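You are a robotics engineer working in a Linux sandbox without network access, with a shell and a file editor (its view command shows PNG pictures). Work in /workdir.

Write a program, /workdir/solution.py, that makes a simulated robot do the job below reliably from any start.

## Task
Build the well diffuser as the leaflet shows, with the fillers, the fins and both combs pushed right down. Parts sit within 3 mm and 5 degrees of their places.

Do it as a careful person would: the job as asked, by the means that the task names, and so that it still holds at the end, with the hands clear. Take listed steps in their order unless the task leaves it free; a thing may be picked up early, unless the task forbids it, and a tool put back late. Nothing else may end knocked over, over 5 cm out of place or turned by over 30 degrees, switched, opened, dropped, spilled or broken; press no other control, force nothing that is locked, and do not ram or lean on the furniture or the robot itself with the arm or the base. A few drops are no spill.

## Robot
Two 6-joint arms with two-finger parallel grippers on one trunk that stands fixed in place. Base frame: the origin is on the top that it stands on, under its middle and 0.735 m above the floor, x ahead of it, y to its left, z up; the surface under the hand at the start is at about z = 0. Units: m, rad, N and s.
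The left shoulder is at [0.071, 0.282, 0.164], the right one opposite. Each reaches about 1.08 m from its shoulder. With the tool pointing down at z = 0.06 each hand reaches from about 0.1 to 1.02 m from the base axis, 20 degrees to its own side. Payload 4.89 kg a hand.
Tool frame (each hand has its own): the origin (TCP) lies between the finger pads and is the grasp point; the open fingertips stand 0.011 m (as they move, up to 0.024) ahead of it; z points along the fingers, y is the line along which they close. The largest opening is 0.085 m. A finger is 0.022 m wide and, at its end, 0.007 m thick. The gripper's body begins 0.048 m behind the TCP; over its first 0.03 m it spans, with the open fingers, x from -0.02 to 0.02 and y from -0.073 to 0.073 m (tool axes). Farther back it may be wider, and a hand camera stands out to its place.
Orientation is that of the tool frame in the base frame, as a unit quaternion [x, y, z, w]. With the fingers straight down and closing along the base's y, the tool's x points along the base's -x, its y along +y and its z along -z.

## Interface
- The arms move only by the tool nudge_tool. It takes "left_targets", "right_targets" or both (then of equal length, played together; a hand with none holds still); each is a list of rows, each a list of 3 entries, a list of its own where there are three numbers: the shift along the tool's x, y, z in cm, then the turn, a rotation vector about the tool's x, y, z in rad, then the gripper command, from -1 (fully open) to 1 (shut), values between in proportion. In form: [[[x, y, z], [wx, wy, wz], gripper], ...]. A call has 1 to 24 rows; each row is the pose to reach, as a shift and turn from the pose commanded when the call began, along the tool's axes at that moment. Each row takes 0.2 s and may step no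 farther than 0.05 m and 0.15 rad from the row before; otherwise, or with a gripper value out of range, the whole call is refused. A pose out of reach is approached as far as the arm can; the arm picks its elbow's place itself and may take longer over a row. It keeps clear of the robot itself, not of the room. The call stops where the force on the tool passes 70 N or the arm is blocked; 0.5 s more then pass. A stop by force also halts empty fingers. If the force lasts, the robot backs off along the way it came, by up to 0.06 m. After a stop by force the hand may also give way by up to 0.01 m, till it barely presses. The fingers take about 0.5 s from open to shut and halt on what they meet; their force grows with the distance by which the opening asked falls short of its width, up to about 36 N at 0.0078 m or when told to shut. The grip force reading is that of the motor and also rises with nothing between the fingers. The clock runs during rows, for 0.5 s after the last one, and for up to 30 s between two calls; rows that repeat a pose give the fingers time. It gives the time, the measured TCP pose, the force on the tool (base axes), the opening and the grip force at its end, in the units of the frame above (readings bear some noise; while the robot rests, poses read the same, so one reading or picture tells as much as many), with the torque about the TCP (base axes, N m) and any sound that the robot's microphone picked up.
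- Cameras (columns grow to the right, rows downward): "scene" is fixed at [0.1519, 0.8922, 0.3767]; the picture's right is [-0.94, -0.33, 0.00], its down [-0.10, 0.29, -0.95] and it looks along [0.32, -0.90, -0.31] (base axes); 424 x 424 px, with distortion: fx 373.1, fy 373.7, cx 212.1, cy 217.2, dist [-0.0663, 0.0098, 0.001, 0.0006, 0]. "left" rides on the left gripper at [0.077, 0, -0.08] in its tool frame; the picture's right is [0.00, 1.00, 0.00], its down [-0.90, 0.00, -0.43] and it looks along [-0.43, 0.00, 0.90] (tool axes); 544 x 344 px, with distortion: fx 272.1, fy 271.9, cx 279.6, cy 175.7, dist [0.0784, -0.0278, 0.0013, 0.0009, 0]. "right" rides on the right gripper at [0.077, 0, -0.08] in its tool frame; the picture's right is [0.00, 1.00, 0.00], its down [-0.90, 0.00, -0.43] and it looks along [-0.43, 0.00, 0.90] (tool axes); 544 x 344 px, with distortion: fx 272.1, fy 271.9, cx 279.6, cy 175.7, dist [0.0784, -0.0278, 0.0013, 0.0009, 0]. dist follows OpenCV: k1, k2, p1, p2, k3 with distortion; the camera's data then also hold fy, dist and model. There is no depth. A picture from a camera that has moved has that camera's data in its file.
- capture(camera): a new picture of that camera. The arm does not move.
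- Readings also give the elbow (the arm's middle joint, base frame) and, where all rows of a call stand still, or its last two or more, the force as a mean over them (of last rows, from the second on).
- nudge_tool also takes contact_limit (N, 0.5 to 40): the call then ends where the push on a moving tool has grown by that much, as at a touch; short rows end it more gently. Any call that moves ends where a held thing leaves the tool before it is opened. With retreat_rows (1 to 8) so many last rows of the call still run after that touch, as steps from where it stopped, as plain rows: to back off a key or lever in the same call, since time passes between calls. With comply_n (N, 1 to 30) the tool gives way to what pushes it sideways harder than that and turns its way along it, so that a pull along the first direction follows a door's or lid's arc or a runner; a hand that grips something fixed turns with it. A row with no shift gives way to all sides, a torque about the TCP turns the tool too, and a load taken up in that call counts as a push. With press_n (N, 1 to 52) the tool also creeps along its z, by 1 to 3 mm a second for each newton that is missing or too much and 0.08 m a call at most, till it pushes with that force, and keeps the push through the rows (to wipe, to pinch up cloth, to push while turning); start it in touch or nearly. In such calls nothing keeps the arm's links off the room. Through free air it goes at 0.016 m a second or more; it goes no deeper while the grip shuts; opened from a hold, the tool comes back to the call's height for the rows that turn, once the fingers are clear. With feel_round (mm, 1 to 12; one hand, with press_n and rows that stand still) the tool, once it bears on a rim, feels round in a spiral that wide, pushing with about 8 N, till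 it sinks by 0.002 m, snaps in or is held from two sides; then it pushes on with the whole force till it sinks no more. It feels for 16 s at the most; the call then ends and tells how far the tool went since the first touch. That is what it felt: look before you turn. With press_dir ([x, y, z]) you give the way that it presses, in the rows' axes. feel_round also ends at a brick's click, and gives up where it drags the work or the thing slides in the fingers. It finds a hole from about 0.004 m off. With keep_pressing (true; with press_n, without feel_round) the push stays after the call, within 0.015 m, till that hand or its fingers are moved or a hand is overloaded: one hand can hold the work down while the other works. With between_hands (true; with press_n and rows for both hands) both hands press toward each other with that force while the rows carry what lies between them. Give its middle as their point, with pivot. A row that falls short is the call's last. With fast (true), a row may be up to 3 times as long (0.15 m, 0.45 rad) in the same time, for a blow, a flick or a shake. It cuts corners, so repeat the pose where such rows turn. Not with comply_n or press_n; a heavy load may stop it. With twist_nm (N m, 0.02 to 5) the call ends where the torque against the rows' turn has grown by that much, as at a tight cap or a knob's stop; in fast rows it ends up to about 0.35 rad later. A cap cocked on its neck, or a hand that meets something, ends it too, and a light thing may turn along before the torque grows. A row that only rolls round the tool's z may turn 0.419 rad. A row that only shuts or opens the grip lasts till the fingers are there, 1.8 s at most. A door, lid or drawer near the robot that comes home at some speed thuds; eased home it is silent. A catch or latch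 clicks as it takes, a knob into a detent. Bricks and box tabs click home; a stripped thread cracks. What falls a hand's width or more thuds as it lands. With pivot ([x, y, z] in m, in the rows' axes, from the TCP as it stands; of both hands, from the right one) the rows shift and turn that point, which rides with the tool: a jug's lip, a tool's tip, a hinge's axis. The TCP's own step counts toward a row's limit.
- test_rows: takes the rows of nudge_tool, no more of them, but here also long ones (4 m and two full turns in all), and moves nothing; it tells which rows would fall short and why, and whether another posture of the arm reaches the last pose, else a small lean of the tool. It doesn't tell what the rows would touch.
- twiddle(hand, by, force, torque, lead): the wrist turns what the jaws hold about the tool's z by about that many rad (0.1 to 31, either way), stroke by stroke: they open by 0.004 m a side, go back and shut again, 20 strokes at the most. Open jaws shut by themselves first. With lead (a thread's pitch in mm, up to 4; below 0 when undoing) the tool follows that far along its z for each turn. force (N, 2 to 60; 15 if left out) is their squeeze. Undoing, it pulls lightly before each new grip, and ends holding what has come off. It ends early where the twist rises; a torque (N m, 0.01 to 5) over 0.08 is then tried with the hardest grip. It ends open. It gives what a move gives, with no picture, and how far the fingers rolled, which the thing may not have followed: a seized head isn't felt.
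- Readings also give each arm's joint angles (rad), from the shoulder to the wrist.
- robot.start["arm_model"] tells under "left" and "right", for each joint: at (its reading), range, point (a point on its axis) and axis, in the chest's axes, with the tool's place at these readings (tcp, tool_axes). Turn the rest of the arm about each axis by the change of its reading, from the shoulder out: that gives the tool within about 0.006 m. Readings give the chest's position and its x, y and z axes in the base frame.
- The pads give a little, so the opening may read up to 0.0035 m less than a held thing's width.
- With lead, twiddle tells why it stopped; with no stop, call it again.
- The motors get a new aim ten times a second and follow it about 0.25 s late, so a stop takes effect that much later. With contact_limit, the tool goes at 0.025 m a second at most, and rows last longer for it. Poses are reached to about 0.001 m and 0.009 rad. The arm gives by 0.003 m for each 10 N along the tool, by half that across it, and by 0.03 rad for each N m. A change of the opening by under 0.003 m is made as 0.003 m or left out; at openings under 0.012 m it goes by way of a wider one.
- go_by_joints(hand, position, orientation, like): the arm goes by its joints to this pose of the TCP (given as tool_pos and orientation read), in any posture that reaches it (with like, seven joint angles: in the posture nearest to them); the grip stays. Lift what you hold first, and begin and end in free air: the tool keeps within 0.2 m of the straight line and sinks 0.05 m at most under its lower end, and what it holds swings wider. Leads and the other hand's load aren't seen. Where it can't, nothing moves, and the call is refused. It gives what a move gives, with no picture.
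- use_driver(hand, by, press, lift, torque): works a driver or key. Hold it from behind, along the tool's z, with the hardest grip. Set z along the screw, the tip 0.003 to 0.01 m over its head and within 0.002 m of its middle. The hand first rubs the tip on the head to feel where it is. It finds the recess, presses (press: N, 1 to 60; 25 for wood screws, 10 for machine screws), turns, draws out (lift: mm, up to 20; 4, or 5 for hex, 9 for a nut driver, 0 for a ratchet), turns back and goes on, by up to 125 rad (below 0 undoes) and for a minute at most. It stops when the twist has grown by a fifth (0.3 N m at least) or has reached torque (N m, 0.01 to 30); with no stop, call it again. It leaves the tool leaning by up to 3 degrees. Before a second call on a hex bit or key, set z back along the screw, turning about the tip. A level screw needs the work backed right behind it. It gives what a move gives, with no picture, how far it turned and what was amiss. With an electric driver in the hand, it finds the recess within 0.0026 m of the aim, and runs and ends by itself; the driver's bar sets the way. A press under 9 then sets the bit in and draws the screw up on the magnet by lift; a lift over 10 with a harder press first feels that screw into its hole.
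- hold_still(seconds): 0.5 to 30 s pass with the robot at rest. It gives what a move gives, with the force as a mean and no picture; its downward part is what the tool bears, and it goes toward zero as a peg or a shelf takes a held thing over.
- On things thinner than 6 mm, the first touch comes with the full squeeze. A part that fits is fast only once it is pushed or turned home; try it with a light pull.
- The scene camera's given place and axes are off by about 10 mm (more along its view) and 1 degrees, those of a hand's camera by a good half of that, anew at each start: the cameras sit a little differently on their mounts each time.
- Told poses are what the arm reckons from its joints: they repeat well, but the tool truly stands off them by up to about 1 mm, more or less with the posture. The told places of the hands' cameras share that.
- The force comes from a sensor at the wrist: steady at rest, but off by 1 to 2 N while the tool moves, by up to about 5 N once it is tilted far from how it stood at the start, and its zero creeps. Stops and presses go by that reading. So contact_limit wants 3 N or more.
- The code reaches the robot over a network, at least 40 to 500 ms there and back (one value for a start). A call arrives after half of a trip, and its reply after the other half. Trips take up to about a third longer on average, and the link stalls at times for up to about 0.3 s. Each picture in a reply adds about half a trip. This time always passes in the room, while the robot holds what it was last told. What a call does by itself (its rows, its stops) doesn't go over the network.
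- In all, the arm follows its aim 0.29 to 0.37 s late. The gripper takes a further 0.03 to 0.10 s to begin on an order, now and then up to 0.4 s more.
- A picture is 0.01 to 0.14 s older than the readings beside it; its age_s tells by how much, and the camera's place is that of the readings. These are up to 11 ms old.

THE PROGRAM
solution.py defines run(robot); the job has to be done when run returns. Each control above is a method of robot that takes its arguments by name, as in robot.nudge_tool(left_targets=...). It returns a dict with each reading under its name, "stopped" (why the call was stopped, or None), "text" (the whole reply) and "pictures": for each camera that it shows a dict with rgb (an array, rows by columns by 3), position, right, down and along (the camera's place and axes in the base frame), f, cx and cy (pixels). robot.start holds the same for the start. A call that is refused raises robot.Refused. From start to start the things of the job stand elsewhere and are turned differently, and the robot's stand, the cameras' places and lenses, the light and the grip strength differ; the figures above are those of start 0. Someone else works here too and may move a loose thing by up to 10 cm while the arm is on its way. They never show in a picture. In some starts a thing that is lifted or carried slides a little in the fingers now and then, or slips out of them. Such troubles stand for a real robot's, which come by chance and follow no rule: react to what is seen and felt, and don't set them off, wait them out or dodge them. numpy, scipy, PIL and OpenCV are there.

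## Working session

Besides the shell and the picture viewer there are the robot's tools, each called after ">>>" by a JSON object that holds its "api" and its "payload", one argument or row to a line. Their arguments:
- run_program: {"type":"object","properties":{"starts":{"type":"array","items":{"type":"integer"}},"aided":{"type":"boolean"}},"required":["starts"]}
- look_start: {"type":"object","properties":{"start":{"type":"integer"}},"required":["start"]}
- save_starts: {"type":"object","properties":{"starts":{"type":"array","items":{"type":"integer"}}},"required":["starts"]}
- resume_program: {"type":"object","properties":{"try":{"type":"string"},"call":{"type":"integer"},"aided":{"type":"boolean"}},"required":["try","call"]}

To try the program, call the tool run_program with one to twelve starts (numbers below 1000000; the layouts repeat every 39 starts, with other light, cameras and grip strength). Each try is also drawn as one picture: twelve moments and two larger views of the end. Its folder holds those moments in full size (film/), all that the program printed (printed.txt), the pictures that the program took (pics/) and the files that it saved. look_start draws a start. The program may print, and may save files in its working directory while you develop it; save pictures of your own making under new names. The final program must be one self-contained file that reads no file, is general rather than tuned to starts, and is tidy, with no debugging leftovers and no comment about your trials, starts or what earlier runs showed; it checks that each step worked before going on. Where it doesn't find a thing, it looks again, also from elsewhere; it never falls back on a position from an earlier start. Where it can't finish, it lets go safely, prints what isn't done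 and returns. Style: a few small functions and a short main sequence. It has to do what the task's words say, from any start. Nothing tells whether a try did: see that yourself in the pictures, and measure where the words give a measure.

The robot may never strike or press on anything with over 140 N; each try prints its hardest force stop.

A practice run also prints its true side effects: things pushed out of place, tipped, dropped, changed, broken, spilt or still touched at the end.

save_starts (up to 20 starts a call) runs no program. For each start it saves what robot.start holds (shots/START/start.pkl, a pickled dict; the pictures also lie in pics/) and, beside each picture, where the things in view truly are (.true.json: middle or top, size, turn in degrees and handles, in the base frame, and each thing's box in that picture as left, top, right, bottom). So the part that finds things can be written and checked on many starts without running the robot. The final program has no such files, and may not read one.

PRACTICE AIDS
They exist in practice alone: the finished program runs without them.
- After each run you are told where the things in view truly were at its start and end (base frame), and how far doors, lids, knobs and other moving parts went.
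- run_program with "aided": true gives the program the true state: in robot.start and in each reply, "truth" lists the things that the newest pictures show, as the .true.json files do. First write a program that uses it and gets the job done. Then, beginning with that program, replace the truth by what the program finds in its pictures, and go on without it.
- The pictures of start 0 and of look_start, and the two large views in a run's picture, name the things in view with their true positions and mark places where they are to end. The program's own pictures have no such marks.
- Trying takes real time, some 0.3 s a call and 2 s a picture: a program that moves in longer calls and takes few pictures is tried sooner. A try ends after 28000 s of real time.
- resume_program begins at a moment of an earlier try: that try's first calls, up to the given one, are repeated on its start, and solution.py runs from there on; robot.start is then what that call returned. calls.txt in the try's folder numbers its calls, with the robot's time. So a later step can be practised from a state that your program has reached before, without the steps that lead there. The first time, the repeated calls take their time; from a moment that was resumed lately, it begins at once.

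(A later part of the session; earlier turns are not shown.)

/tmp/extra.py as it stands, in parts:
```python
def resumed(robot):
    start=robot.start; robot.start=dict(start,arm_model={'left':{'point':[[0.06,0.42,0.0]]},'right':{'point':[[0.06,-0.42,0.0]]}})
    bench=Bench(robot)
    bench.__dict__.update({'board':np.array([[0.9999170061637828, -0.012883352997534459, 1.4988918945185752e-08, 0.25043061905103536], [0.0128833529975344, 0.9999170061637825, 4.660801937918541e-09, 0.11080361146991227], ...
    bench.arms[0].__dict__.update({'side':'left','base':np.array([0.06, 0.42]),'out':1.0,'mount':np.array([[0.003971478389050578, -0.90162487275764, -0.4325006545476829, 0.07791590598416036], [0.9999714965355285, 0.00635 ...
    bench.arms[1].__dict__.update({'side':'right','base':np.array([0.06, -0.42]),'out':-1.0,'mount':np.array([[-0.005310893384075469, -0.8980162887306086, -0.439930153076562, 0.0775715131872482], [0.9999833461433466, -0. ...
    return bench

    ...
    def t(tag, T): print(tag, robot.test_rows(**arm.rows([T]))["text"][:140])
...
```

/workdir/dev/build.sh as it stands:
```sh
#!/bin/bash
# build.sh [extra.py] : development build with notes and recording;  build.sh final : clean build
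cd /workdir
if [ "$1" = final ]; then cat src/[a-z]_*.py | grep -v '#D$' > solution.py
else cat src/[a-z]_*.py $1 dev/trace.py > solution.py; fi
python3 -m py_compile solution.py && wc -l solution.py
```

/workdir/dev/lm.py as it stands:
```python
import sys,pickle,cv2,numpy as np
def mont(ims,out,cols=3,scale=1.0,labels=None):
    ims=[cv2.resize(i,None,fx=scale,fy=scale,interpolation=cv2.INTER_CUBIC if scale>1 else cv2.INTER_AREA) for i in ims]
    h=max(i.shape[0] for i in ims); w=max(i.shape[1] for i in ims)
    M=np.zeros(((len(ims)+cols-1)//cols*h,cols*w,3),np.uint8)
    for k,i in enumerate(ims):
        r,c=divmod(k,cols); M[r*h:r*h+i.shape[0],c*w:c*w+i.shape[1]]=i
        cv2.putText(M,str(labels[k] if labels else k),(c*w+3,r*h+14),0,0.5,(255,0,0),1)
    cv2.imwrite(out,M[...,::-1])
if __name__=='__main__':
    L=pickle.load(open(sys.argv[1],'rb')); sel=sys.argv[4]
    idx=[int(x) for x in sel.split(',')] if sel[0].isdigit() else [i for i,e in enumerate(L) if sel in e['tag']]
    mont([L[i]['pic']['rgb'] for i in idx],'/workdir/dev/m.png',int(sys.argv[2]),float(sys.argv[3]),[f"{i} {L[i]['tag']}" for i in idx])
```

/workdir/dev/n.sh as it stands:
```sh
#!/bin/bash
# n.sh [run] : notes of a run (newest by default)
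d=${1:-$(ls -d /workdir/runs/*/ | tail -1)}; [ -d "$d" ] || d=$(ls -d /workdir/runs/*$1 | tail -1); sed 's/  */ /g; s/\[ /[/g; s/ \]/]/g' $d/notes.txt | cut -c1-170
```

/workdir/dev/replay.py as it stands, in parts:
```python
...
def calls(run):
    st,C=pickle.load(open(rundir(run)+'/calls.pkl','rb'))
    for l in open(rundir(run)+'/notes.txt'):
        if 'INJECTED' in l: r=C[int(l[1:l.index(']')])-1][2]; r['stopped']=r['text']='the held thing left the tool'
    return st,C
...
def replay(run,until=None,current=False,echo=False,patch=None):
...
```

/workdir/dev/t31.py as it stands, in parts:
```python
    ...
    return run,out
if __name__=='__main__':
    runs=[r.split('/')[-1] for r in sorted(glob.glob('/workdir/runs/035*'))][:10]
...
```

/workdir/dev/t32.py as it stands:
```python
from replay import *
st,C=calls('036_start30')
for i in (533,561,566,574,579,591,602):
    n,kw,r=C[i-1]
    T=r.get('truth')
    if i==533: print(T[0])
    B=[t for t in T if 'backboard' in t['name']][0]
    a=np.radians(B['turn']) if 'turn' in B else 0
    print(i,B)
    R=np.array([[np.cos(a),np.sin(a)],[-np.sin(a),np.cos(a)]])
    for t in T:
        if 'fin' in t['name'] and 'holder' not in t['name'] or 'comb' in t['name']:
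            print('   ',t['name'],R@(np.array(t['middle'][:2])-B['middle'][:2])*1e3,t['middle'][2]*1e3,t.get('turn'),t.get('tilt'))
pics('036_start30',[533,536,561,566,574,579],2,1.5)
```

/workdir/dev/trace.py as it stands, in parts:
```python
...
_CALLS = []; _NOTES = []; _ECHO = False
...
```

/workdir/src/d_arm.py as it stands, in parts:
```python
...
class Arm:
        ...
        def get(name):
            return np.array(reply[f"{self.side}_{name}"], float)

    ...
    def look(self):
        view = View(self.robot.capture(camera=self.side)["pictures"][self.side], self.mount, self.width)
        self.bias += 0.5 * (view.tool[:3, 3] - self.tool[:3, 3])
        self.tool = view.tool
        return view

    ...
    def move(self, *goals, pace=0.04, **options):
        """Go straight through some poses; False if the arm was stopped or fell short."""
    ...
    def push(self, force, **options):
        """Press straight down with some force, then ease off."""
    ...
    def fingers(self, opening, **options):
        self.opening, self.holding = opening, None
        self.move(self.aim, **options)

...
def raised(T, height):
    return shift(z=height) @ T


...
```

```bash
cd /workdir/dev; sed -i "s/'middle'/'centre'/g; s/'turn'/'yaw'/g" t32.py; python3 t32.py | cut -c1-150 | head -50
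```

```text
{'name': 'grooved backboard', 'centre': [0.21, 0.117, 0.016], 'size': [0.276, 0.152, 0.032], 'yaw': -92.0, 'tilt': 0, 'foot_top_z': [0.0, 0.032]}
533 {'name': 'grooved backboard', 'centre': [0.21, 0.117, 0.016], 'size': [0.276, 0.152, 0.032], 'yaw': -92.0, 'tilt': 0, 'foot_top_z': [0.0, 0.032]}
    plywood fin [-119.07   -0.16] 45.0 -2.0 0
    plywood fin [-83.05   0.1 ] 45.0 -2.0 4
    plywood fin [-51.04   0.22] 45.0 -2.0 0
    plywood fin [-17.02   0.41] 45.0 -2.0 0
    plywood fin [16.99  0.59] 45.0 -2.0 0
    plywood fin [53.    0.85] 45.0 -2.0 4
    plywood fin [85.02  0.97] 45.0 -2.0 0
    plywood fin [119.03   1.15] 45.0 -2.0 0
    walnut comb [438.26 229.43] 40.0 19.0 0
    walnut comb [471.82 242.61] 40.0 19.0 0
561 {'name': 'grooved backboard', 'centre': [0.21, 0.117, 0.016], 'size': [0.276, 0.152, 0.032], 'yaw': -92.0, 'tilt': 0, 'foot_top_z': [0.0, 0.032]}
    plywood fin [-119.07   -0.16] 45.0 -2.0 0
    plywood fin [-83.05   0.1 ] 45.0 -2.0 4
    plywood fin [-51.04   0.22] 45.0 -2.0 0
    plywood fin [-17.02   0.41] 45.0 -2.0 0
    plywood fin [16.99  0.59] 45.0 -2.0 0
    plywood fin [53.    0.85] 45.0 -2.0 4
    plywood fin [85.02  0.97] 45.0 -2.0 0
    plywood fin [119.03   1.15] 45.0 -2.0 0
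    walnut comb [ 0.52 71.06] 141.0 88.0 0
    walnut comb [471.82 242.61] 40.0 19.0 0
566 {'name': 'grooved backboard', 'centre': [0.21, 0.117, 0.016], 'size': [0.276, 0.152, 0.032], 'yaw': -92.0, 'tilt': 0, 'foot_top_z': [0.0, 0.032]}
    plywood fin [-119.07   -0.16] 45.0 -2.0 0
    plywood fin [-83.05   0.1 ] 45.0 -2.0 4
    plywood fin [-51.04   0.22] 45.0 -2.0 0
    plywood fin [-17.02   0.41] 45.0 -2.0 0
    plywood fin [16.99  0.59] 45.0 -2.0 0
    plywood fin [53.    0.85] 45.0 -2.0 4
    plywood fin [85.02  0.97] 45.0 -2.0 0
    plywood fin [119.03   1.15] 45.0 -2.0 0
    walnut comb [ 0.45 73.06] 50.0 88.0 0
    walnut comb [471.82 242.61] 40.0 19.0 0
574 {'name': 'grooved backboard', 'centre': [0.211, 0.118, 0.016], 'size': [0.276, 0.152, 0.032], 'yaw': -92.0, 'tilt': 0, 'foot_top_z': [0.0, 0.032]}
    plywood fin [-119.1     0.84] 45.0 -2.0 0
    plywood fin [-85.05   0.03] 45.0 -2.0 0
    plywood fin [-51.04   0.22] 45.0 -2.0 0
    plywood fin [-17.02   0.41] 45.0 -2.0 0
    plywood fin [16.99  0.59] 45.0 -3.0 0
    plywood fin [53.04 -0.15] 45.0 -2.0 3
    plywood fin [85.09 -1.03] 45.0 -2.0 0
    plywood fin [119.07   0.16] 45.0 -2.0 0
    walnut comb [ 0.49 72.06] 143.0 88.0 0
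    walnut comb [472.85 241.65] 40.0 19.0 0
579 {'name': 'grooved backboard', 'centre': [0.211, 0.118, 0.016], 'size': [0.276, 0.152, 0.032], 'yaw': -92.0, 'tilt': 0, 'foot_top_z': [0.0, 0.032]}
    plywood fin [-119.1     0.84] 45.0 -2.0 0
    plywood fin [-85.05   0.03] 45.0 -2.0 0
    plywood fin [-51.04   0.22] 45.0 -2.0 0
    plywood fin [-17.02   0.41] 45.0 -2.0 0
```

View /workdir/dev/m.png

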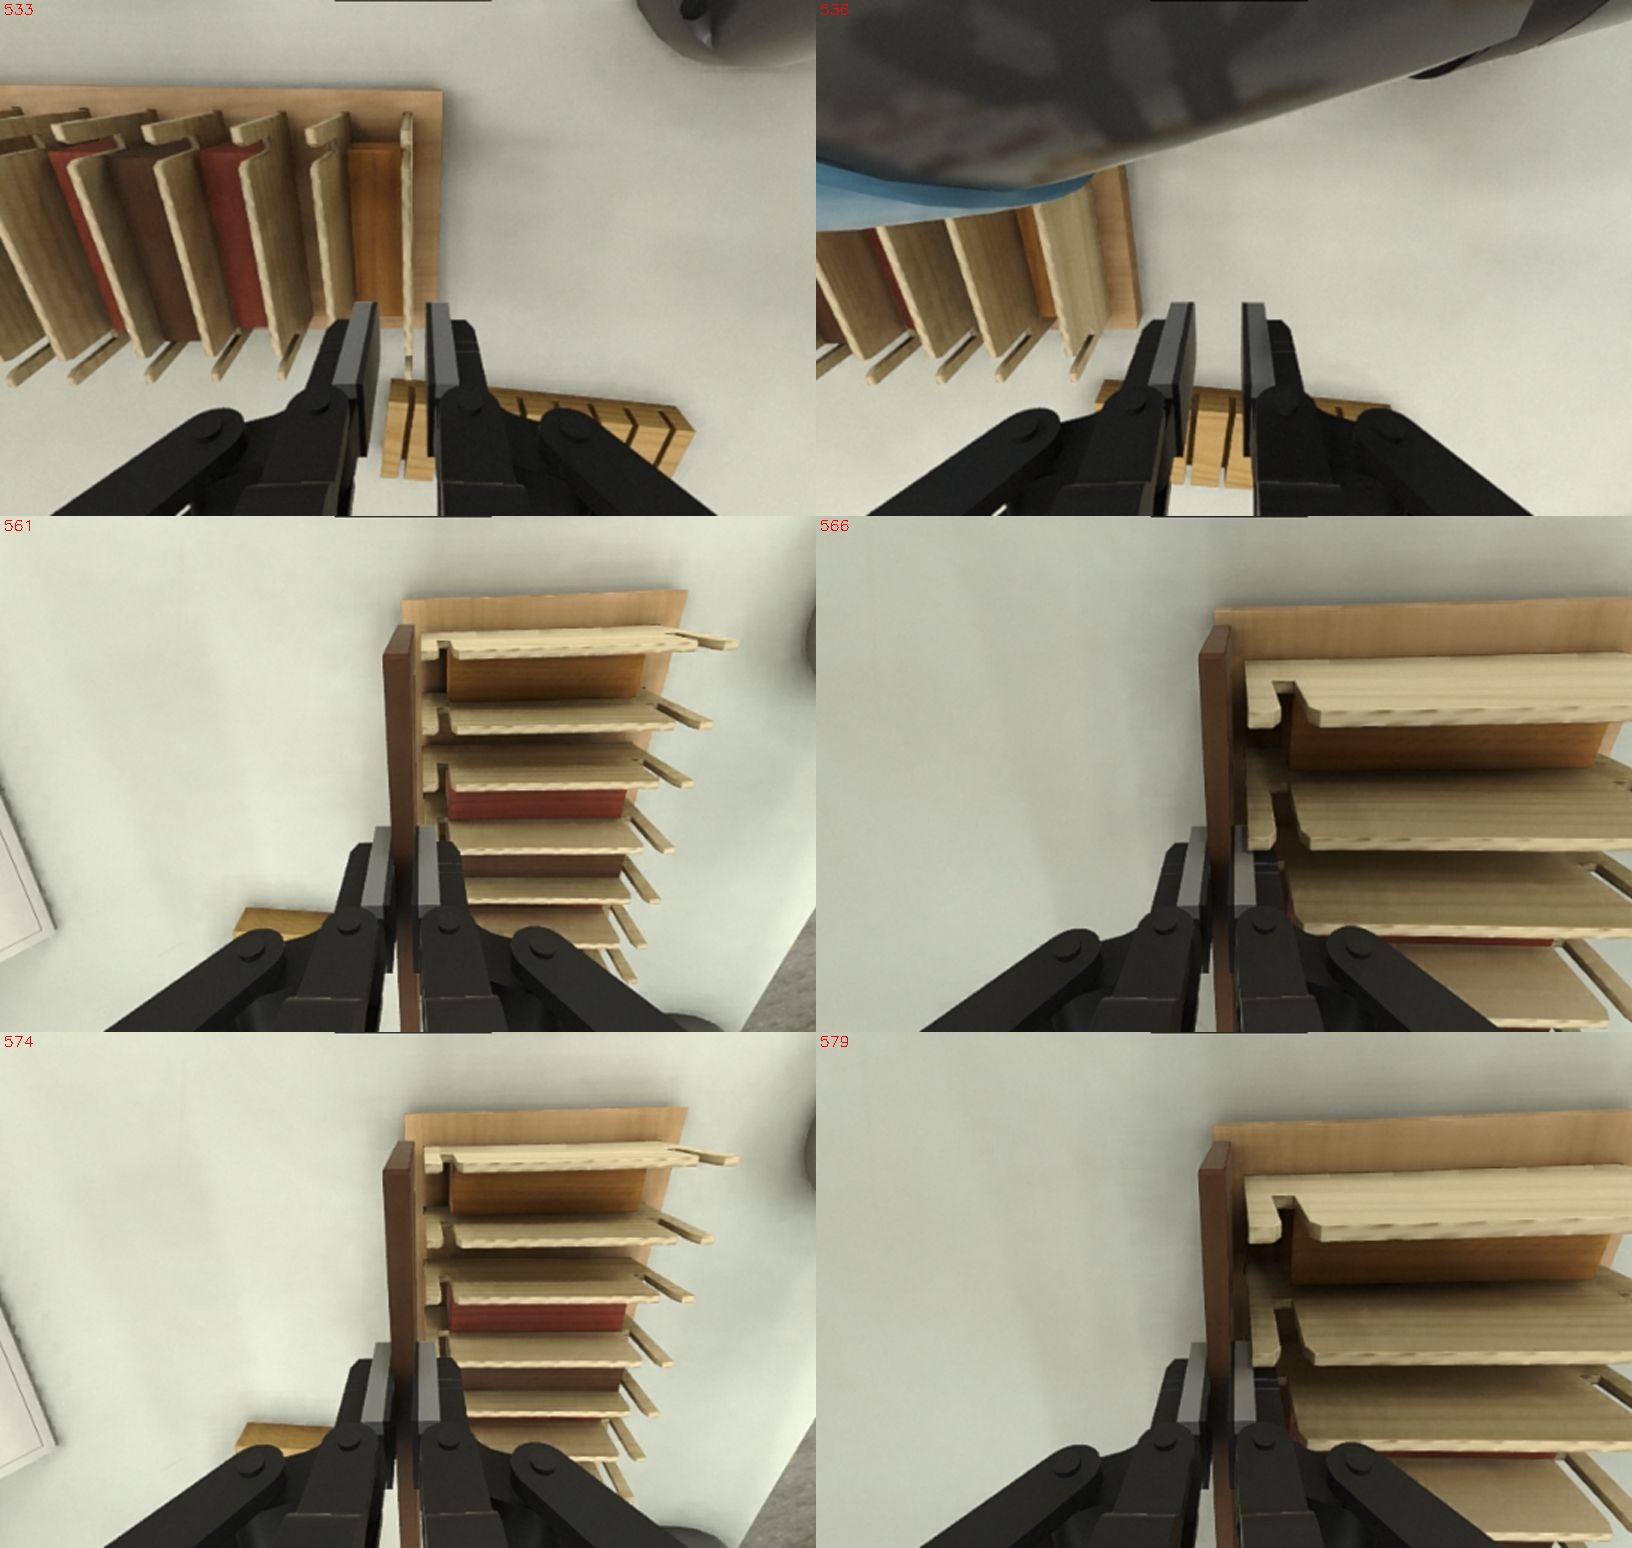

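```bash
cd /workdir/dev; for r in ../runs/03[456]*; do echo -n "$(basename $r) "; grep -E "leans|felt" $r/notes.txt | tail -n +6 | sed -E 's/.*leans //; s/.*felt.*\[[^ ]* *[^ ]* +([^ ]*)\] \[.*/F\1/; s/, /,/g' | tr '\n' ' '; echo; done; python3 - <<'E'
from replay import *
st,C=calls('036_start30')
for i in (570,571,582,583): print(i,{k:v for k,v in C[i-1][1].items() if 'targets' not in k},C[i-1][2]['text'][:500])
E
```

```text
034_start1 [] [] [3] [3] [4] [4] [4] [4] [4] [517]   felt False off [ 0.178 -0.016 -0.557] [1.8 1.4 4.5] [1,1] [] 
034_start15 [] [] [] [] [] [] [] [] [] [608]   felt False off [4.6 0.1 0. ] [ 0.3 -0.6  0.3] [] 
034_start2 [] [] [] [] [] [2] [2] [2] [] [] 
034_start22 [] [] [] [] [] [] [] [] [] [] 
034_start26 [] [] [] [] [] [] [] [2] [] [] 
034_start4 [] [] [] [] [] [] [] [] [] [] 
034_start8 [] [3] [3] [3] [3] [3] [3] [3] [] [] 
035_start12 [] [] [] [] [] [] [] [] [] [] 
035_start13 [] [] [] [] [] [] [] [] [1,1,1,1,1,1,1,1] [1,1,1,1,1,1,1,1] 
035_start14 [] [] [] [] [] [] [] [] [] [] 
035_start16 [] [] [] [] [] [2] [2] [3,2] [1,1,1,1,1,1,1,1] [] 
035_start17 [] [] [] [] [] [3] [3] [3] F-1.3 [1,1,1,1] [1,1,1,1,1,1,1,1] 
035_start18 [] [] [] [] [] [] [] [] [1] [1,1,1,1,1,1,1,1] 
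035_start21 [] [] [] [] [] [] [] [] [] [] 
035_start23 [] [] [] [] [] [] [] [] [1,1,1,1,1,1,1,1] 
035_start25 [] [] [] [] [] [] [] [] [1,1,1,1,1,1,1,1] [] 
035_start27 [3] [4] [4] [4] [4] [3] [2,4] [2,4] F14.1 [] [1,1,1,1,1,1,1] 
036_start28 [] [] [] [] [] [] [] [3] [] [] 
036_start29 [] [] [] [] [] [] [] [] [] [1] 
036_start30 [] [] [] [3] [4] [4] [4] [3,4] [4,4] [572]   felt False off [ 0.7  1.1 31.1] [-0.3 -0.9  2.4] [584]   felt False off [ 0.4  0.  30.3] [-0.6 -2.   3.2] [595]   felt False off [ 0.1  0.3 31.3] [-1.2 -0.1  2.6] [607]   felt False off [ 0.   0.2 31.4] [-1.2 -1.1  2.4] 
036_start31 [] [] [] [] [] [] [] [] [1,1,1,1,1,1,1,1] [1,1,1,1,1,1,1,1] 
036_start33 [] [] [] [] [] [] [] [] F4.5 [1,1,1,1,1,1,1,1] [] 
036_start34 [] [] [] [] [] [] [] [] [] [] 
036_start36 [] [] [] [] [] [] [] [] [1,1,1,1,1,1,1,1] [1,1,1,1,1,1,1,1] 
036_start37 [] [] [] [] [] [] [] [] [] [] [] 
036_start38 [] [] [] [] [] [] [] [] [] [1,1,1,1,1,1,1,1] 
036_start7 [] [] [] [] [] [] [] [] [] [622]   felt False off [ 5.6  0.2 26.2] [-1.4  0.2  0.5] [1,1,1,1,1,1] 
036_start9 [] [] [] [] [] [] [] [] [] [] 
570 {'contact_limit': 7} time: 904.0
left_tool_pos: [0.3146, 0.8284, 0.4174]
left_orientation: [-0.603, 0.798, 0.0, 0.001]
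left_ft_force: [-0.3, -2.2, -0.2]
left_torque: [0.3, -0.06, 0.02]
left_grip_width: 0.0141
left_grasp_force: 0.1
left_joint angles: [-1.297, -0.056, 0.0, 1.445, 1.389, 1.569, -0.002]
left_elbow: [0.0601, 0.395, 0.5881]
right_tool_pos: [0.2625, 0.0478, 0.1175]
right_orientation: [-0.697, 0.718, -0.002, 0.001]
right_ft_force: [-1.0, -0.9, 0.9]
right_torque: [0.2, -0.12, 0.01]
right_grip_width: 0.0061
r
571 {'press_n': 10, 'press_dir': [-0.0013501934411763335, 0.004260299718975402, 0.9999900133621215], 'feel_round': 4} time: 921.6
left_tool_pos: [0.3146, 0.8283, 0.4174]
left_orientation: [-0.603, 0.798, 0.0, 0.001]
left_ft_force: [0.0, -2.2, -0.5]
left_mean force: [-0.1, -2.19, -0.38]
left_torque: [0.31, -0.01, 0.03]
left_grip_width: 0.0141
left_grasp_force: 0.0
left_joint angles: [-1.297, -0.056, 0.0, 1.445, 1.389, 1.569, -0.002]
left_elbow: [0.0601, 0.395, 0.5881]
right_tool_pos: [0.2625, 0.0478, 0.117]
right_orientation: [-0.696, 0.718, -0.001, 0.001]
right_ft_force: [-0.3, -1.3, 6.7]
right_mean force: [-0.
582 {'contact_limit': 7} time: 945.9
left_tool_pos: [0.3146, 0.8284, 0.4174]
left_orientation: [-0.603, 0.798, 0.0, 0.001]
left_ft_force: [-0.1, -2.2, -0.2]
left_torque: [0.3, -0.03, 0.03]
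left_grip_width: 0.0141
left_grasp_force: 0.0
left_joint angles: [-1.297, -0.056, 0.0, 1.445, 1.389, 1.569, -0.002]
left_elbow: [0.0601, 0.395, 0.5881]
right_tool_pos: [0.2614, 0.0476, 0.1329]
right_orientation: [-0.697, 0.717, -0.003, -0.003]
right_ft_force: [-0.5, -0.5, -0.4]
right_torque: [0.03, -0.11, 0.0]
right_grip_width: 0.0061
583 {'press_n': 10, 'press_dir': [-0.008484712715868271, 0.00012001008084665601, 0.9999639969757459], 'feel_round': 4} time: 964.7
left_tool_pos: [0.3146, 0.8283, 0.4174]
left_orientation: [-0.603, 0.798, 0.0, 0.001]
left_ft_force: [0.0, -2.2, -0.3]
left_mean force: [-0.08, -2.17, -0.38]
left_torque: [0.31, -0.02, 0.03]
left_grip_width: 0.0141
left_grasp_force: 0.1
left_joint angles: [-1.297, -0.056, 0.0, 1.445, 1.389, 1.569, -0.002]
left_elbow: [0.0601, 0.395, 0.5881]
right_tool_pos: [0.2612, 0.0472, 0.1158]
right_orientation: [-0.682, 0.731, 0.003, 0.004]
right_ft_force: [-1.0, -3.0, 7.4]
right_mean force: [-0
```

```bash
cd /workdir/dev; for r in 036_start30 034_start1 035_start27 034_start8; do echo $r; ./n.sh $r | grep -E "== fin|fed|pushed|leans|lowered|push " | tail -n +21 | awk '/== fin/{buf=""} {buf=buf "\n" $0} /leans/{if ($0 ~ /[34]/ && n[gsub(/,/,",")]++==0 && $0 !~ /\[\]/) print buf}' | cut -c1-120; done; sed -n 325,345p ../runs/036_start30/calls.txt | cut -c1-150
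```

```text
036_start30

[459] == fin left at [0.415 0.392 0.045] grip 0 [0.016 -0. 0.041] -1.22e-16
[481] push 11 -> [0.6 -1.5 -0.3] [-0.5 0.6 0.2]
[488] fed True left 4.1
[489] lowered True off [-1. 0.1 0.1] [0. -0.4 0.3]
[491] push 11 -> [0.7 -2.5 -0.1] [0.1 0.7 0.1]
[491] pushed False off [-0.544 0.441 -0.055] [0.7 -2.5 -0.1]
[494] leans [3, 4]
034_start1
035_start27

[182] == fin left at [0.279 0.298 0.045] grip 0 [0.016 -0. 0.041] -1.22e-16
[204] push 10.7 -> [-0.5 -0.5 3.8] [-0.1 0.5 0.1]
[209] fed True left 4.5
[210] lowered True off [-0.079 0.536 0.831] [1.8 2.6 1.7]
[212] push 8.8 -> [1. 0.5 4.1] [0.2 -0.1 0.1]
[212] pushed False off [-0.279 0.236 -0.369] [1. 0.5 4.1]
[215] leans [3]

[421] == fin left at [0.311 0.463 0.045] grip 0 [0.016 -0. 0.041] -1.22e-16
[443] push 11.9 -> [-1.2 -0.6 1.3] [-0.1 -0.1 0.2]
[449] fed True left 4.7
[450] lowered True off [0.048 -0.072 0.914] [0.6 3. 1.2]
[452] push 9.1 -> [1.2 2.5 3.4] [-0.4 0. 0.]
[452] pushed False off [-0.152 -0.072 0.014] [1.2 2.5 3.4]
[455] leans [2, 4]
034_start8
325 527.5 s nudge_tool
326 530.6 s nudge_tool
327 532.2 s nudge_tool
328 534.3 s nudge_tool
329 535.5 s nudge_tool
330 536.8 s nudge_tool
331 539.0 s nudge_tool
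332 539.3 s capture
333 540.2 s test_rows
334 541.9 s nudge_tool
335 542.2 s capture
336 542.6 s test_rows
337 544.3 s nudge_tool
338 544.8 s test_rows
339 545.1 s test_rows
340 545.4 s test_rows
341 548.6 s nudge_tool
342 549.0 s capture
343 549.4 s test_rows
344 551.4 s nudge_tool
345 551.7 s capture
```

```bash
cd /workdir/dev; ./n.sh 036_start30 | awk -F'[][]' '$2>=330 && $2<=380' | cut -c1-120; python3 - <<'E'
from replay import *
st,C=calls('036_start30')
for i in list(range(488,495)):
    n,kw,r=C[i-1]
    print(i,n,{k:v for k,v in kw.items() if 'targets' not in k},np.round(np.hstack(kw['left_targets'][-1]),3) if 'left_targets' in kw else '',r.get('left_tool_pos'),r.get('left_orientation'),r.get('left_ft_force'),r.get('left_torque'),r.get('left_grip_width'))
E
```

```text
[332] leans [3]
[332] board 0.784 outline 2 [0.152 0.215] -1.85
[337] seated -0.494 [0.923 -0.948] fin 0.767 0.846
[337] ends 0.787
[339] == fin left at [0.402 0.309 0.045] grip 0 [0.016 -0. 0.047] -1.22e-16
[347] part fin 0.783 0.858 [0.2 0.1 2.7] [0.784 -0.05] 2.84
[347] ends 0.833
[350] pinch True [-0.246 0.047 -0.604] [-0.1 0.2 0.5]
[351] gripped 0.004
[356] board 0.738 outline 0 [-0.419 0.047] -0.257
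[356] true in hand [-1.1 -0.6 -0.3] tilt 0
[359] push 10.6 -> [-1.1 -0.4 2.8] [0.1 -0.2 0.1]
[359] rested [0.048 -0.623 0.022] [-3.8 3.8 0.] [-1.1 -0.4 2.8]
[360] board 0.764 outline 0 [0.158 -0.039] 0.326
[360] true in hand [-1.4 0. -0.] tilt 1
[364] fed True left 3.9
[365] lowered True off [-0.356 0.561 -0.019] [-0.1 -1.1 1.]
[367] push 11 -> [0.7 -1.8 1.1] [-0.1 1. 0.2]
[367] pushed False off [-0.056 0.661 0.081] [0.7 -1.8 1.1]
[370] leans [4]
[370] board 0.766 outline 3 [0.39 0.217] -0.454
[375] seated 0.265 [1.2 -0.4] fin 0.727 0.856
[375] ends 0.778
[377] == fin left at [0.406 0.336 0.045] grip 0 [0.016 -0. 0.047] -1.22e-16
488 nudge_tool {'contact_limit': 12} [ 0.1  -0.    0.49  0.    0.04  0.    1.  ] [0.1968, 0.2022, 0.0894] [0.018, 1.0, -0.001, 0.001] [1.7, -0.7, 1.0] [0.07, -0.02, 0.04] 0.004
489 nudge_tool {'contact_limit': 7} [-0.1  0.   0.4 -0.   0.  -0.   1. ] [0.1969, 0.2024, 0.0854] [0.018, 1.0, -0.001, 0.0] [0.0, -0.4, 0.3] [0.06, -0.03, 0.03] 0.004
490 nudge_tool {'press_n': 11, 'press_dir': [-0.0009149524208844669, -1.6374246689369124e-07, 1.0000287710170832]} [-0.  0.  0. -0.  0. -0.  1.] [0.1973, 0.202, 0.0851] [0.018, 1.0, 0.0, 0.0] [-2.5, 0.1, 12.1] [0.14, 0.1, 0.04] 0.004
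491 nudge_tool {} [ 0.    0.   -0.36  0.    0.    0.    1.  ] [0.1974, 0.2027, 0.0852] [0.017, 1.0, -0.002, 0.0] [0.7, -2.5, -0.1] [0.09, 0.02, 0.09] 0.004
492 nudge_tool {} [0.   0.   0.   0.   0.   0.   0.67] [0.1973, 0.2028, 0.0851] [0.017, 1.0, -0.002, 0.0] [-0.3, -0.4, -0.1] [0.05, -0.04, 0.03] 0.0141
493 nudge_tool {} [ 0.    0.   -9.    0.    0.    0.    0.67] [0.1969, 0.203, 0.1747] [0.017, 1.0, -0.002, 0.001] [-0.1, -1.3, -0.1] [0.18, -0.01, 0.02] 0.0141
494 capture {'camera': 'left'}  None None None None None
```

```bash
cd /workdir/dev; cat > /tmp/x.py <<'E'
def run(robot):
    bench=resumed(robot); arm=bench.arms[0]
    def show(tag):
        arm.look(); print(tag,[(t['centre'][1],t['tilt']) for t in _CALLS[-1][2].get('truth', []) if t['name'] == 'plywood fin' and t['tilt']],arm.width,arm.force,arm.tool[:3,3])
    show('held')
    arm.fingers(0.014); show('open')
    robot.hold_still(seconds=2); show('wait')
    arm.fingers(0.006); show('6mm')
    arm.fingers(0.014); show('open')
    arm.move(raised(arm.aim,0.09),pace=0.015); show('up')
E
python3 resume.py 036_start30 491 /tmp/x.py
```

```text
1593 solution.py
```

>>> {"api": "resume_program", "payload": {
  "try": "036_start30",
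  "call": 491,
  "aided": true
}}

```text
start 30: the program ran to its end; ended at 791 s after 11 calls; force stops 0; side effects: none; picture: runs/037_start30/film.png
truly, at the start (base frame, m): grooved backboard middle [0.213, 0.116, 0.016], turned -90.0 degrees; low well filler middle [0.411, 0.013, 0.012], turned -90.0 degrees; low well filler middle [0.188, -0.07, 0.012], turned -109.0 degrees; middling well filler middle [0.273, -0.232, 0.018], turned -86.0 degrees; middling well filler middle [0.458, -0.067, 0.018], turned -82.0 degrees; high well filler middle [0.424, -0.218, 0.024], turned -128.0 degrees; plywood fin middle [0.418, 0.42, 0.045], turned -8.0 degrees; plywood fin middle [0.414, 0.393, 0.045], turned -8.0 degrees; plywood fin middle [0.41, 0.365, 0.045], turned -8.0 degrees; plywood fin middle [0.406, 0.337, 0.045], turned -8.0 degrees; plywood fin middle [0.402, 0.31, 0.045], turned -8.0 degrees; plywood fin middle [0.398, 0.282, 0.045], turned -8.0 degrees; plywood fin middle [0.394, 0.254, 0.045], turned -8.0 degrees; plywood fin middle [0.39, 0.227, 0.045], turned -8.0 degrees; walnut comb middle [0.424, -0.329, 0.04], turned 19.0 degrees; walnut comb middle [0.436, -0.363, 0.04], turned 19.0 degrees
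truly, at the end (base frame, m): grooved backboard middle [0.211, 0.117, 0.016], turned -92.0 degrees; low well filler middle [0.214, 0.219, 0.03], turned -92.0 degrees; low well filler middle [0.208, 0.015, 0.03], turned -92.0 degrees; middling well filler middle [0.212, 0.151, 0.036], turned -92.0 degrees; middling well filler middle [0.21, 0.083, 0.036], turned -92.0 degrees; high well filler middle [0.211, 0.117, 0.042], turned -92.0 degrees; plywood fin middle [0.418, 0.42, 0.045], turned -8.0 degrees; plywood fin middle [0.214, 0.202, 0.045], turned -2.0 degrees; plywood fin middle [0.212, 0.168, 0.045], turned -2.0 degrees; plywood fin middle [0.211, 0.134, 0.045], turned -2.0 degrees; plywood fin middle [0.21, 0.1, 0.045], turned -2.0 degrees; plywood fin middle [0.209, 0.064, 0.045], turned -2.0 degrees; plywood fin middle [0.208, 0.032, 0.045], turned -2.0 degrees; plywood fin middle [0.207, -0.002, 0.045], turned -2.0 degrees; walnut comb middle [0.424, -0.329, 0.04], turned 19.0 degrees; walnut comb middle [0.436, -0.363, 0.04], turned 19.0 degrees
held [(0.064, 4)] 0.004 [ 0.7 -2.5 -0.1] [0.19695888 0.20292372 0.08592437]
open [(0.064, 4)] 0.0141 [ 0.3 -1.  -0.2] [0.19684834 0.20302725 0.08582086]
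wait [(0.064, 4)] 0.0141 [ 0.3 -1.  -0.2] [0.19685888 0.20301671 0.08592437]
6mm [(0.064, 4)] 0.0061 [-0.1 -1.  -0.2] [0.19685888 0.20301671 0.08582437]
open [(0.064, 4)] 0.0141 [-0.1 -0.9 -0.3] [0.19685888 0.20301671 0.08592086]
up [(0.064, 4)] 0.0141 [ 0.1 -1.2 -0.7] [0.19606238 0.2032097  0.17551032]
```

```bash
cd /workdir/dev; cat > /tmp/x.py <<'E'
def run(robot):
    bench=resumed(robot); arm=bench.arms[0]
    def show(tag):
        arm.look(); print(tag,[(t['centre'][1],t['tilt']) for t in _CALLS[-1][2].get('truth', []) if t['name'] == 'plywood fin' and t['tilt']],arm.width,arm.force,arm.tool[:3,3])
    arm.fingers(0.014); show('open')
    robot.hold_still(seconds=2); show('wait')
    A=arm.aim
    for k in range(6):
        arm.move(raised(A,0.09),pace=0.015); show('up')
        arm.move(A,pace=0.015)
        arm.fingers(0.006); show('6mm')
        arm.fingers(0)
        arm.push(11)
        arm.fingers(0.014); show('open')
E
python3 resume.py 036_start30 491 /tmp/x.py
```

```text
1597 solution.py
```

>>> {"api": "resume_program", "payload": {
  "try": "036_start30",
  "call": 491,
  "aided": true
}}

```text
start 30: the program ran to its end; ended at 864 s after 64 calls; force stops 0; side effects: none; picture: runs/038_start30/film.png
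truly, at the start (base frame, m): grooved backboard middle [0.213, 0.116, 0.016], turned -90.0 degrees; low well filler middle [0.411, 0.013, 0.012], turned -90.0 degrees; low well filler middle [0.188, -0.07, 0.012], turned -109.0 degrees; middling well filler middle [0.273, -0.232, 0.018], turned -86.0 degrees; middling well filler middle [0.458, -0.067, 0.018], turned -82.0 degrees; high well filler middle [0.424, -0.218, 0.024], turned -128.0 degrees; plywood fin middle [0.418, 0.42, 0.045], turned -8.0 degrees; plywood fin middle [0.414, 0.393, 0.045], turned -8.0 degrees; plywood fin middle [0.41, 0.365, 0.045], turned -8.0 degrees; plywood fin middle [0.406, 0.337, 0.045], turned -8.0 degrees; plywood fin middle [0.402, 0.31, 0.045], turned -8.0 degrees; plywood fin middle [0.398, 0.282, 0.045], turned -8.0 degrees; plywood fin middle [0.394, 0.254, 0.045], turned -8.0 degrees; plywood fin middle [0.39, 0.227, 0.045], turned -8.0 degrees; walnut comb middle [0.424, -0.329, 0.04], turned 19.0 degrees; walnut comb middle [0.436, -0.363, 0.04], turned 19.0 degrees
truly, at the end (base frame, m): grooved backboard middle [0.211, 0.117, 0.016], turned -92.0 degrees; low well filler middle [0.215, 0.219, 0.03], turned -92.0 degrees; low well filler middle [0.208, 0.015, 0.03], turned -92.0 degrees; middling well filler middle [0.212, 0.151, 0.036], turned -92.0 degrees; middling well filler middle [0.21, 0.083, 0.036], turned -92.0 degrees; high well filler middle [0.211, 0.117, 0.042], turned -92.0 degrees; plywood fin middle [0.418, 0.42, 0.045], turned -8.0 degrees; plywood fin middle [0.214, 0.202, 0.045], turned -2.0 degrees; plywood fin middle [0.213, 0.168, 0.045], turned -2.0 degrees; plywood fin middle [0.211, 0.134, 0.045], turned -2.0 degrees; plywood fin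 middle [0.21, 0.1, 0.045], turned -2.0 degrees; plywood fin middle [0.21, 0.064, 0.045], turned -2.0 degrees; plywood fin middle [0.208, 0.032, 0.045], turned -2.0 degrees; plywood fin middle [0.207, -0.002, 0.045], turned -2.0 degrees; walnut comb middle [0.424, -0.329, 0.04], turned 19.0 degrees; walnut comb middle [0.436, -0.363, 0.04], turned 19.0 degrees
open [(0.2, 3), (0.064, 4)] 0.0141 [-0.3 -0.4 -0.1] [0.19694131 0.20303077 0.08550331]
wait [(0.2, 3), (0.064, 4)] 0.0141 [-0.3 -0.4 -0.1] [0.19694131 0.20303428 0.08550682]
up [(0.2, 3), (0.064, 4)] 0.0141 [-0.2 -1.2 -0.3] [0.19608698 0.20322725 0.17554542]
6mm [(0.064, 4)] 0.0061 [ 0.6 -0.5 -0.1] [0.19585185 0.20270618 0.08560682]
open [(0.201, 2), (0.064, 4)] 0.0141 [-0.1 -1.3  0.5] [0.19661672 0.20289448 0.08486119]
up [(0.201, 2), (0.064, 4)] 0.0141 [ 0.1 -1.  -0.3] [0.19649591 0.20253986 0.17566825]
6mm [(0.064, 4)] 0.0061 [-0.3 -0.8  0.6] [0.19750645 0.20230826 0.08527176]
open [(0.064, 4)] 0.0141 [-0.3 -1.4  0.3] [0.19671182 0.20227501 0.08515949]
up [(0.064, 4)] 0.0141 [ 0.  -0.2 -0.1] [0.19599778 0.20247853 0.17515599]
6mm [(0.064, 4)] 0.0061 [-0.4 -1.1 -0.4] [0.19651885 0.20235744 0.08567353]
open [(0.064, 4)] 0.0141 [ 0.1 -0.1  0.1] [0.19617506 0.20267652 0.08542968]
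up [(0.064, 4)] 0.0141 [ 0.2 -1.4 -0.3] [0.19635162 0.20292193 0.17532784]
6mm [(0.064, 4)] 0.0061 [-0.1 -1.4  0.5] [0.19573055 0.2025395  0.08551029]
open [(0.064, 4)] 0.0141 [-0.2 -1.4  1. ] [0.19624108 0.20287966 0.08542784]
up [(0.064, 4)] 0.0141 [-0.1 -1.4  0. ] [0.19647806 0.20314717 0.17531908]
6mm [(0.064, 4)] 0.0061 [ 0.  -0.6  0.6] [0.1964605  0.20261556 0.08559803]
open [(0.201, 2), (0.064, 4)] 0.0141 [ 0.1 -0.6  0.8] [0.1968605  0.20242948 0.08560153]
up [(0.201, 2), (0.064, 4)] 0.0141 [ 0.8 -0.9 -1. ] [0.19628887 0.20281868 0.17523666]
6mm [(0.202, 1), (0.064, 4)] 0.0061 [ 0.1 -0.9  0.3] [0.1961959  0.20280812 0.0853507 ]
open [(0.064, 4)] 0.0141 [ 0.8 -1.1  0.7] [0.1962959  0.20238536 0.0852507 ]
```

```bash
cd /workdir/dev; ./n.sh 036_start7 | awk -F'[][]' '$2>=590' | cut -c1-120; ./n.sh 035_start27 | awk -F'[][]' '$2>=500 && $2<560' | cut -c1-120;  ./n.sh 036_start33 | awk -F'[][]' '$2>=530 && $2<575' | cut -c1-120
```

```text
[591] push 15 -> [-0.3 -1. 4.] [-0.5 0. 0.3]
[592] pressed down [-0.689 -0.889]
[594] == comb right at [0.356 -0.462 0.04] grip 0 [0.068 -0. 0.036] -1.22e-16
[602] part comb 0.701 0.823 [0.1 0.1 1.] [2.7 -2.9] 21.4
[602] ends 0.779
[605] pinch True [0.007 -0.35 -0.21] [-1.4 -0.3 0.3]
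[606] gripped 0.0061
[611] board 0.871 outline 3 [0.181 -0.049] -0.0671
[611] true in hand [0.6 0.5 -4.1] tilt 3
[615] push 10.3 -> [-0.7 -1.5 3.] [-0.9 -0.5 -0.1]
[615] rested [-1. -0.2 0.4] [-2.8 -2.4 -1.3] [-0.7 -1.5 3.]
[616] board 0.776 outline 7 [0.2 6.7] 1.87
[616] true in hand [-0.755 0.862 0.001] tilt 0
[620] lowered True off [-0.4 -0. 31.8] [-0.8 -0.6 0.6]
[622] push 0.9 -> [-1.4 0.2 0.5] [0. 0. 0.]
[622] felt False off [5.6 0.2 26.2] [-1.4 0.2 0.5]
[624] board 0.737 outline 3 [2.1 -5.9] -2.51
[626] board 0.81 outline 3 [0.017 -0.043] 0.298
[626] true in hand [-0.9 0.9 2.8] tilt 2
[630] push 11.2 -> [-1. -0.3 0.1] [-0.5 -0.1 0.]
[630] rested [0.123 0.134 -0.962] [-1.4 -1.1 -0.3] [-1. -0.3 0.1]
[631] board 0.681 outline 6 [0.826 0.716] -6.16
[631] true in hand [-1.4 0.7 0.] tilt 0
[636] lowered True off [0.193 0.039 0.924] [1.8 -1.1 0.4]
[638] push 11 -> [-0.1 -0.8 0.2] [-0.2 0. 0.]
[638] pushed False off [0.293 0.139 -0.276] [-0.1 -0.8 0.2]
[641] leans [1, 1, 1, 1, 1, 1]
[641] board 0.845 outline 2 [1. -0.8] 2.27
[646] seated -0.214 [0.05 0.557] comb 0.787 0.909
[651] push 15 -> [-1.3 -0.8 1.4] [-0.5 0. 0.3]
[657] push 15 -> [-0.1 -1.8 3.6] [-0.5 0. 0.3]
[658] pressed down [-0.739 -0.539]
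[504] == comb right at [0.308 -0.328 0.04] grip 0 [0.068 -0. 0.036] -1.22e-16
[512] part comb 0.627 0.939 [0.1 0.1 1.] [-0.6 -3.8] -3.46
[512] ends 0.766
[515] pinch True [0.329 -0.125 -0.404] [-0.5 -0.6 0.3]
[516] gripped 0.0059
[521] board 0.674 outline 2 [0.6 -1.4] 8.28
[521] true in hand [-0.682 -0.428 -0.497] tilt 0
[525] push 9.5 -> [-0.9 1.8 2.9] [0.2 -0.2 0.]
[525] rested [-0.464 0.717 0.519] [2. 0.7 2.7] [-0.9 1.8 2.9]
[526] board 0.641 outline 7 [-0.155 0.36] -2.57
[526] true in hand [0.059 -0.665 -0.001] tilt 0
[529] lowered True off [-0.3 -0.3 31.5] [0.3 -0.1 1.2]
[531] push 1.3 -> [-0.1 -0.5 1.2] [0. 0. 0.2]
[531] felt False off [-3.4 0.6 14.1] [-0.1 -0.5 1.2]
[533] board 0.841 outline 1 [-2.2 0.] 0.68
[533] true in hand [-1. 0.1 3.4] tilt 2
[537] push 9.8 -> [0.3 0.2 4.3] [-0.2 -0.4 0.]
[537] rested [0.5 0.5 -1.5] [-5.8 0.8 0.9] [0.3 0.2 4.3]
[538] board 0.672 outline 6 [-0.109 0.725] -1.22
[538] true in hand [-0.627 -0.218 -0.003] tilt 0
[544] lowered True off [0.504 0.037 -0.073] [-0.2 -0.9 0.4]
[546] push 10 -> [-0.8 -2.1 5.4] [0. 0. 0.]
[546] pushed False off [0.604 0.337 -0.073] [-0.8 -2.1 5.4]
[549] leans []
[549] board 0.89 outline 4 [0.149 -0.748] 2.4
[554] seated -0.205 [-0.2 1.1]
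[554] ends 0.525
[559] push 15 -> [0.3 -1.7 3.7] [-0.4 -0.5 0.3]
[532] part comb 0.709 0.9 [0.135 0.072 0.895] [-3.7 4.9] 17.5
[532] ends 0.68
[536] pinch True [0.118 0.26 0.031] [-0.2 -0.6 0.7]
[537] gripped 0.006
[542] board 0.802 outline 1 [-0.486 0.386] 1.83
[542] true in hand [-1.9 -0.2 -8.5] tilt 7
[546] push 11.8 -> [-0.9 -0.8 1.6] [-0.2 -0.2 0.]
[546] rested [-0.841 0.242 0.88] [-2.1 -3.2 -0.8] [-0.9 -0.8 1.6]
[547] board 0.764 outline 8 [0.04 0.318] -0.967
[547] true in hand [-1.2 0.2 -0.] tilt 0
[552] lowered True off [-1.4 0.3 22.6] [-2.4 -0.4 0.9]
[554] push 0 -> [2.2 -0.7 -1.6] [0. 0.1 0.3]
[554] felt False off [-0.6 -0.7 4.5] [2.2 -0.7 -1.6]
[556] board 0.634 outline 2 [-1.7 0.7] 1.45
[556] true in hand [0.6 -0.2 3.7] tilt 3
[560] push 12 -> [-1.1 -1. 3.5] [0.1 -0.7 -0.3]
[560] rested [-0.6 0.4 1.1] [-0. -1.3 1.7] [-1.1 -1. 3.5]
[561] board 0.496 outline 1 [0.187 0.253] -2.94
[561] true in hand [-1.8 0.5 -0.] tilt 0
[566] lowered True off [0.133 -0.278 0.389] [2.5 0.7 0.9]
[568] push 11 -> [0.3 -0.9 2.8] [0. -0.1 0.]
[568] pushed False off [0.333 0.022 -0.211] [0.3 -0.9 2.8]
[571] leans [1, 1, 1, 1, 1, 1, 1, 1]
[571] board 0.776 outline 4 [1.6 -0.2] 0.0897
```

```bash
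cd /workdir/dev; cat > t33.py <<'E'
from replay import *
import multiprocessing as mp
def one(run):
    out=[]
    def patch(ns):
        old=ns['Bench'].sight_board
        def sb(s,view,hidden=()):
            ok=old(s,view,hidden)
            who=sys._getframe(1).f_code.co_name
            if hidden and who in('carry','gauge') and hidden[0].thin:
                T=C[view.call-1][2].get('truth',[])
                P=[];Q=[]
                for p in s.fitted:
                    w=(s.board@p.place)[:3,3]
                    c=[t['centre'] for t in T if np.linalg.norm(np.array(t['centre'])-w)<0.012 and not t['tilt'] and 'board' not in t['name'] and p.kind.split()[-1] in t['name']]
                    if c: P.append(p.place[:2,3]); Q.append(ns['apply'](ns['inv'](s.board),c[0])[:2])
                if len(P)>3:
                    P=np.array(P);D=np.array(Q)-P
                    A=np.vstack([np.c_[np.ones(len(P)),0*P[:,0],-P[:,1]],np.c_[0*P[:,0],np.ones(len(P)),P[:,0]]])
                    x=np.linalg.lstsq(A,D.T.ravel(),rcond=None)[0]
                    out.append((view.call,hidden[0].kind,who,*(x*1e3)))
            return ok
        ns['Bench'].sight_board=sb
    C=calls(run)[1]
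    replay(run,patch=patch)
    return run,out
if __name__=='__main__':
    runs=[r.split('/')[-1] for r in sorted(glob.glob('/workdir/runs/03[56]*'))]
    R={}
    with mp.Pool(2,maxtasksperchild=1) as p:
        for run,out in p.imap(one,runs): R[run]=out
    pickle.dump(R,open('t33.pkl','wb'))
    for kind in('fin','comb'):
        for who in('carry','gauge'):
            X=np.array([o[3:] for v in R.values() for o in v if o[1]==kind and o[2]==who])
            print(kind,who,len(X),'rms',np.sqrt((X**2).mean(0)),'p90',np.percentile(abs(X),90,axis=0),'max',abs(X).max(0))
E
time OMP_NUM_THREADS=1 timeout 570 python3 t33.py
```

```text
Not finished: a fallen comb was not found. Still to go in: comb, comb
Not finished: a comb does not go in. Still to go in: comb, comb
fin carry 172 rms [0.47 0.61 3.23] p90 [0.79 0.96 5.39] max [ 1.22  1.65 10.9 ]
fin gauge 172 rms [0.47 0.57 3.26] p90 [0.74 0.89 5.55] max [1.23 1.47 7.76]
comb carry 47 rms [0.53 0.52 2.61] p90 [0.8  0.89 4.01] max [1.15 1.08 7.11]
comb gauge 46 rms [0.73 1.36 2.88] p90 [0.7  1.17 3.58] max [ 3.79  7.75 11.34]
real	6m43.292s
user	12m4.161s
sys	0m15.605s
```

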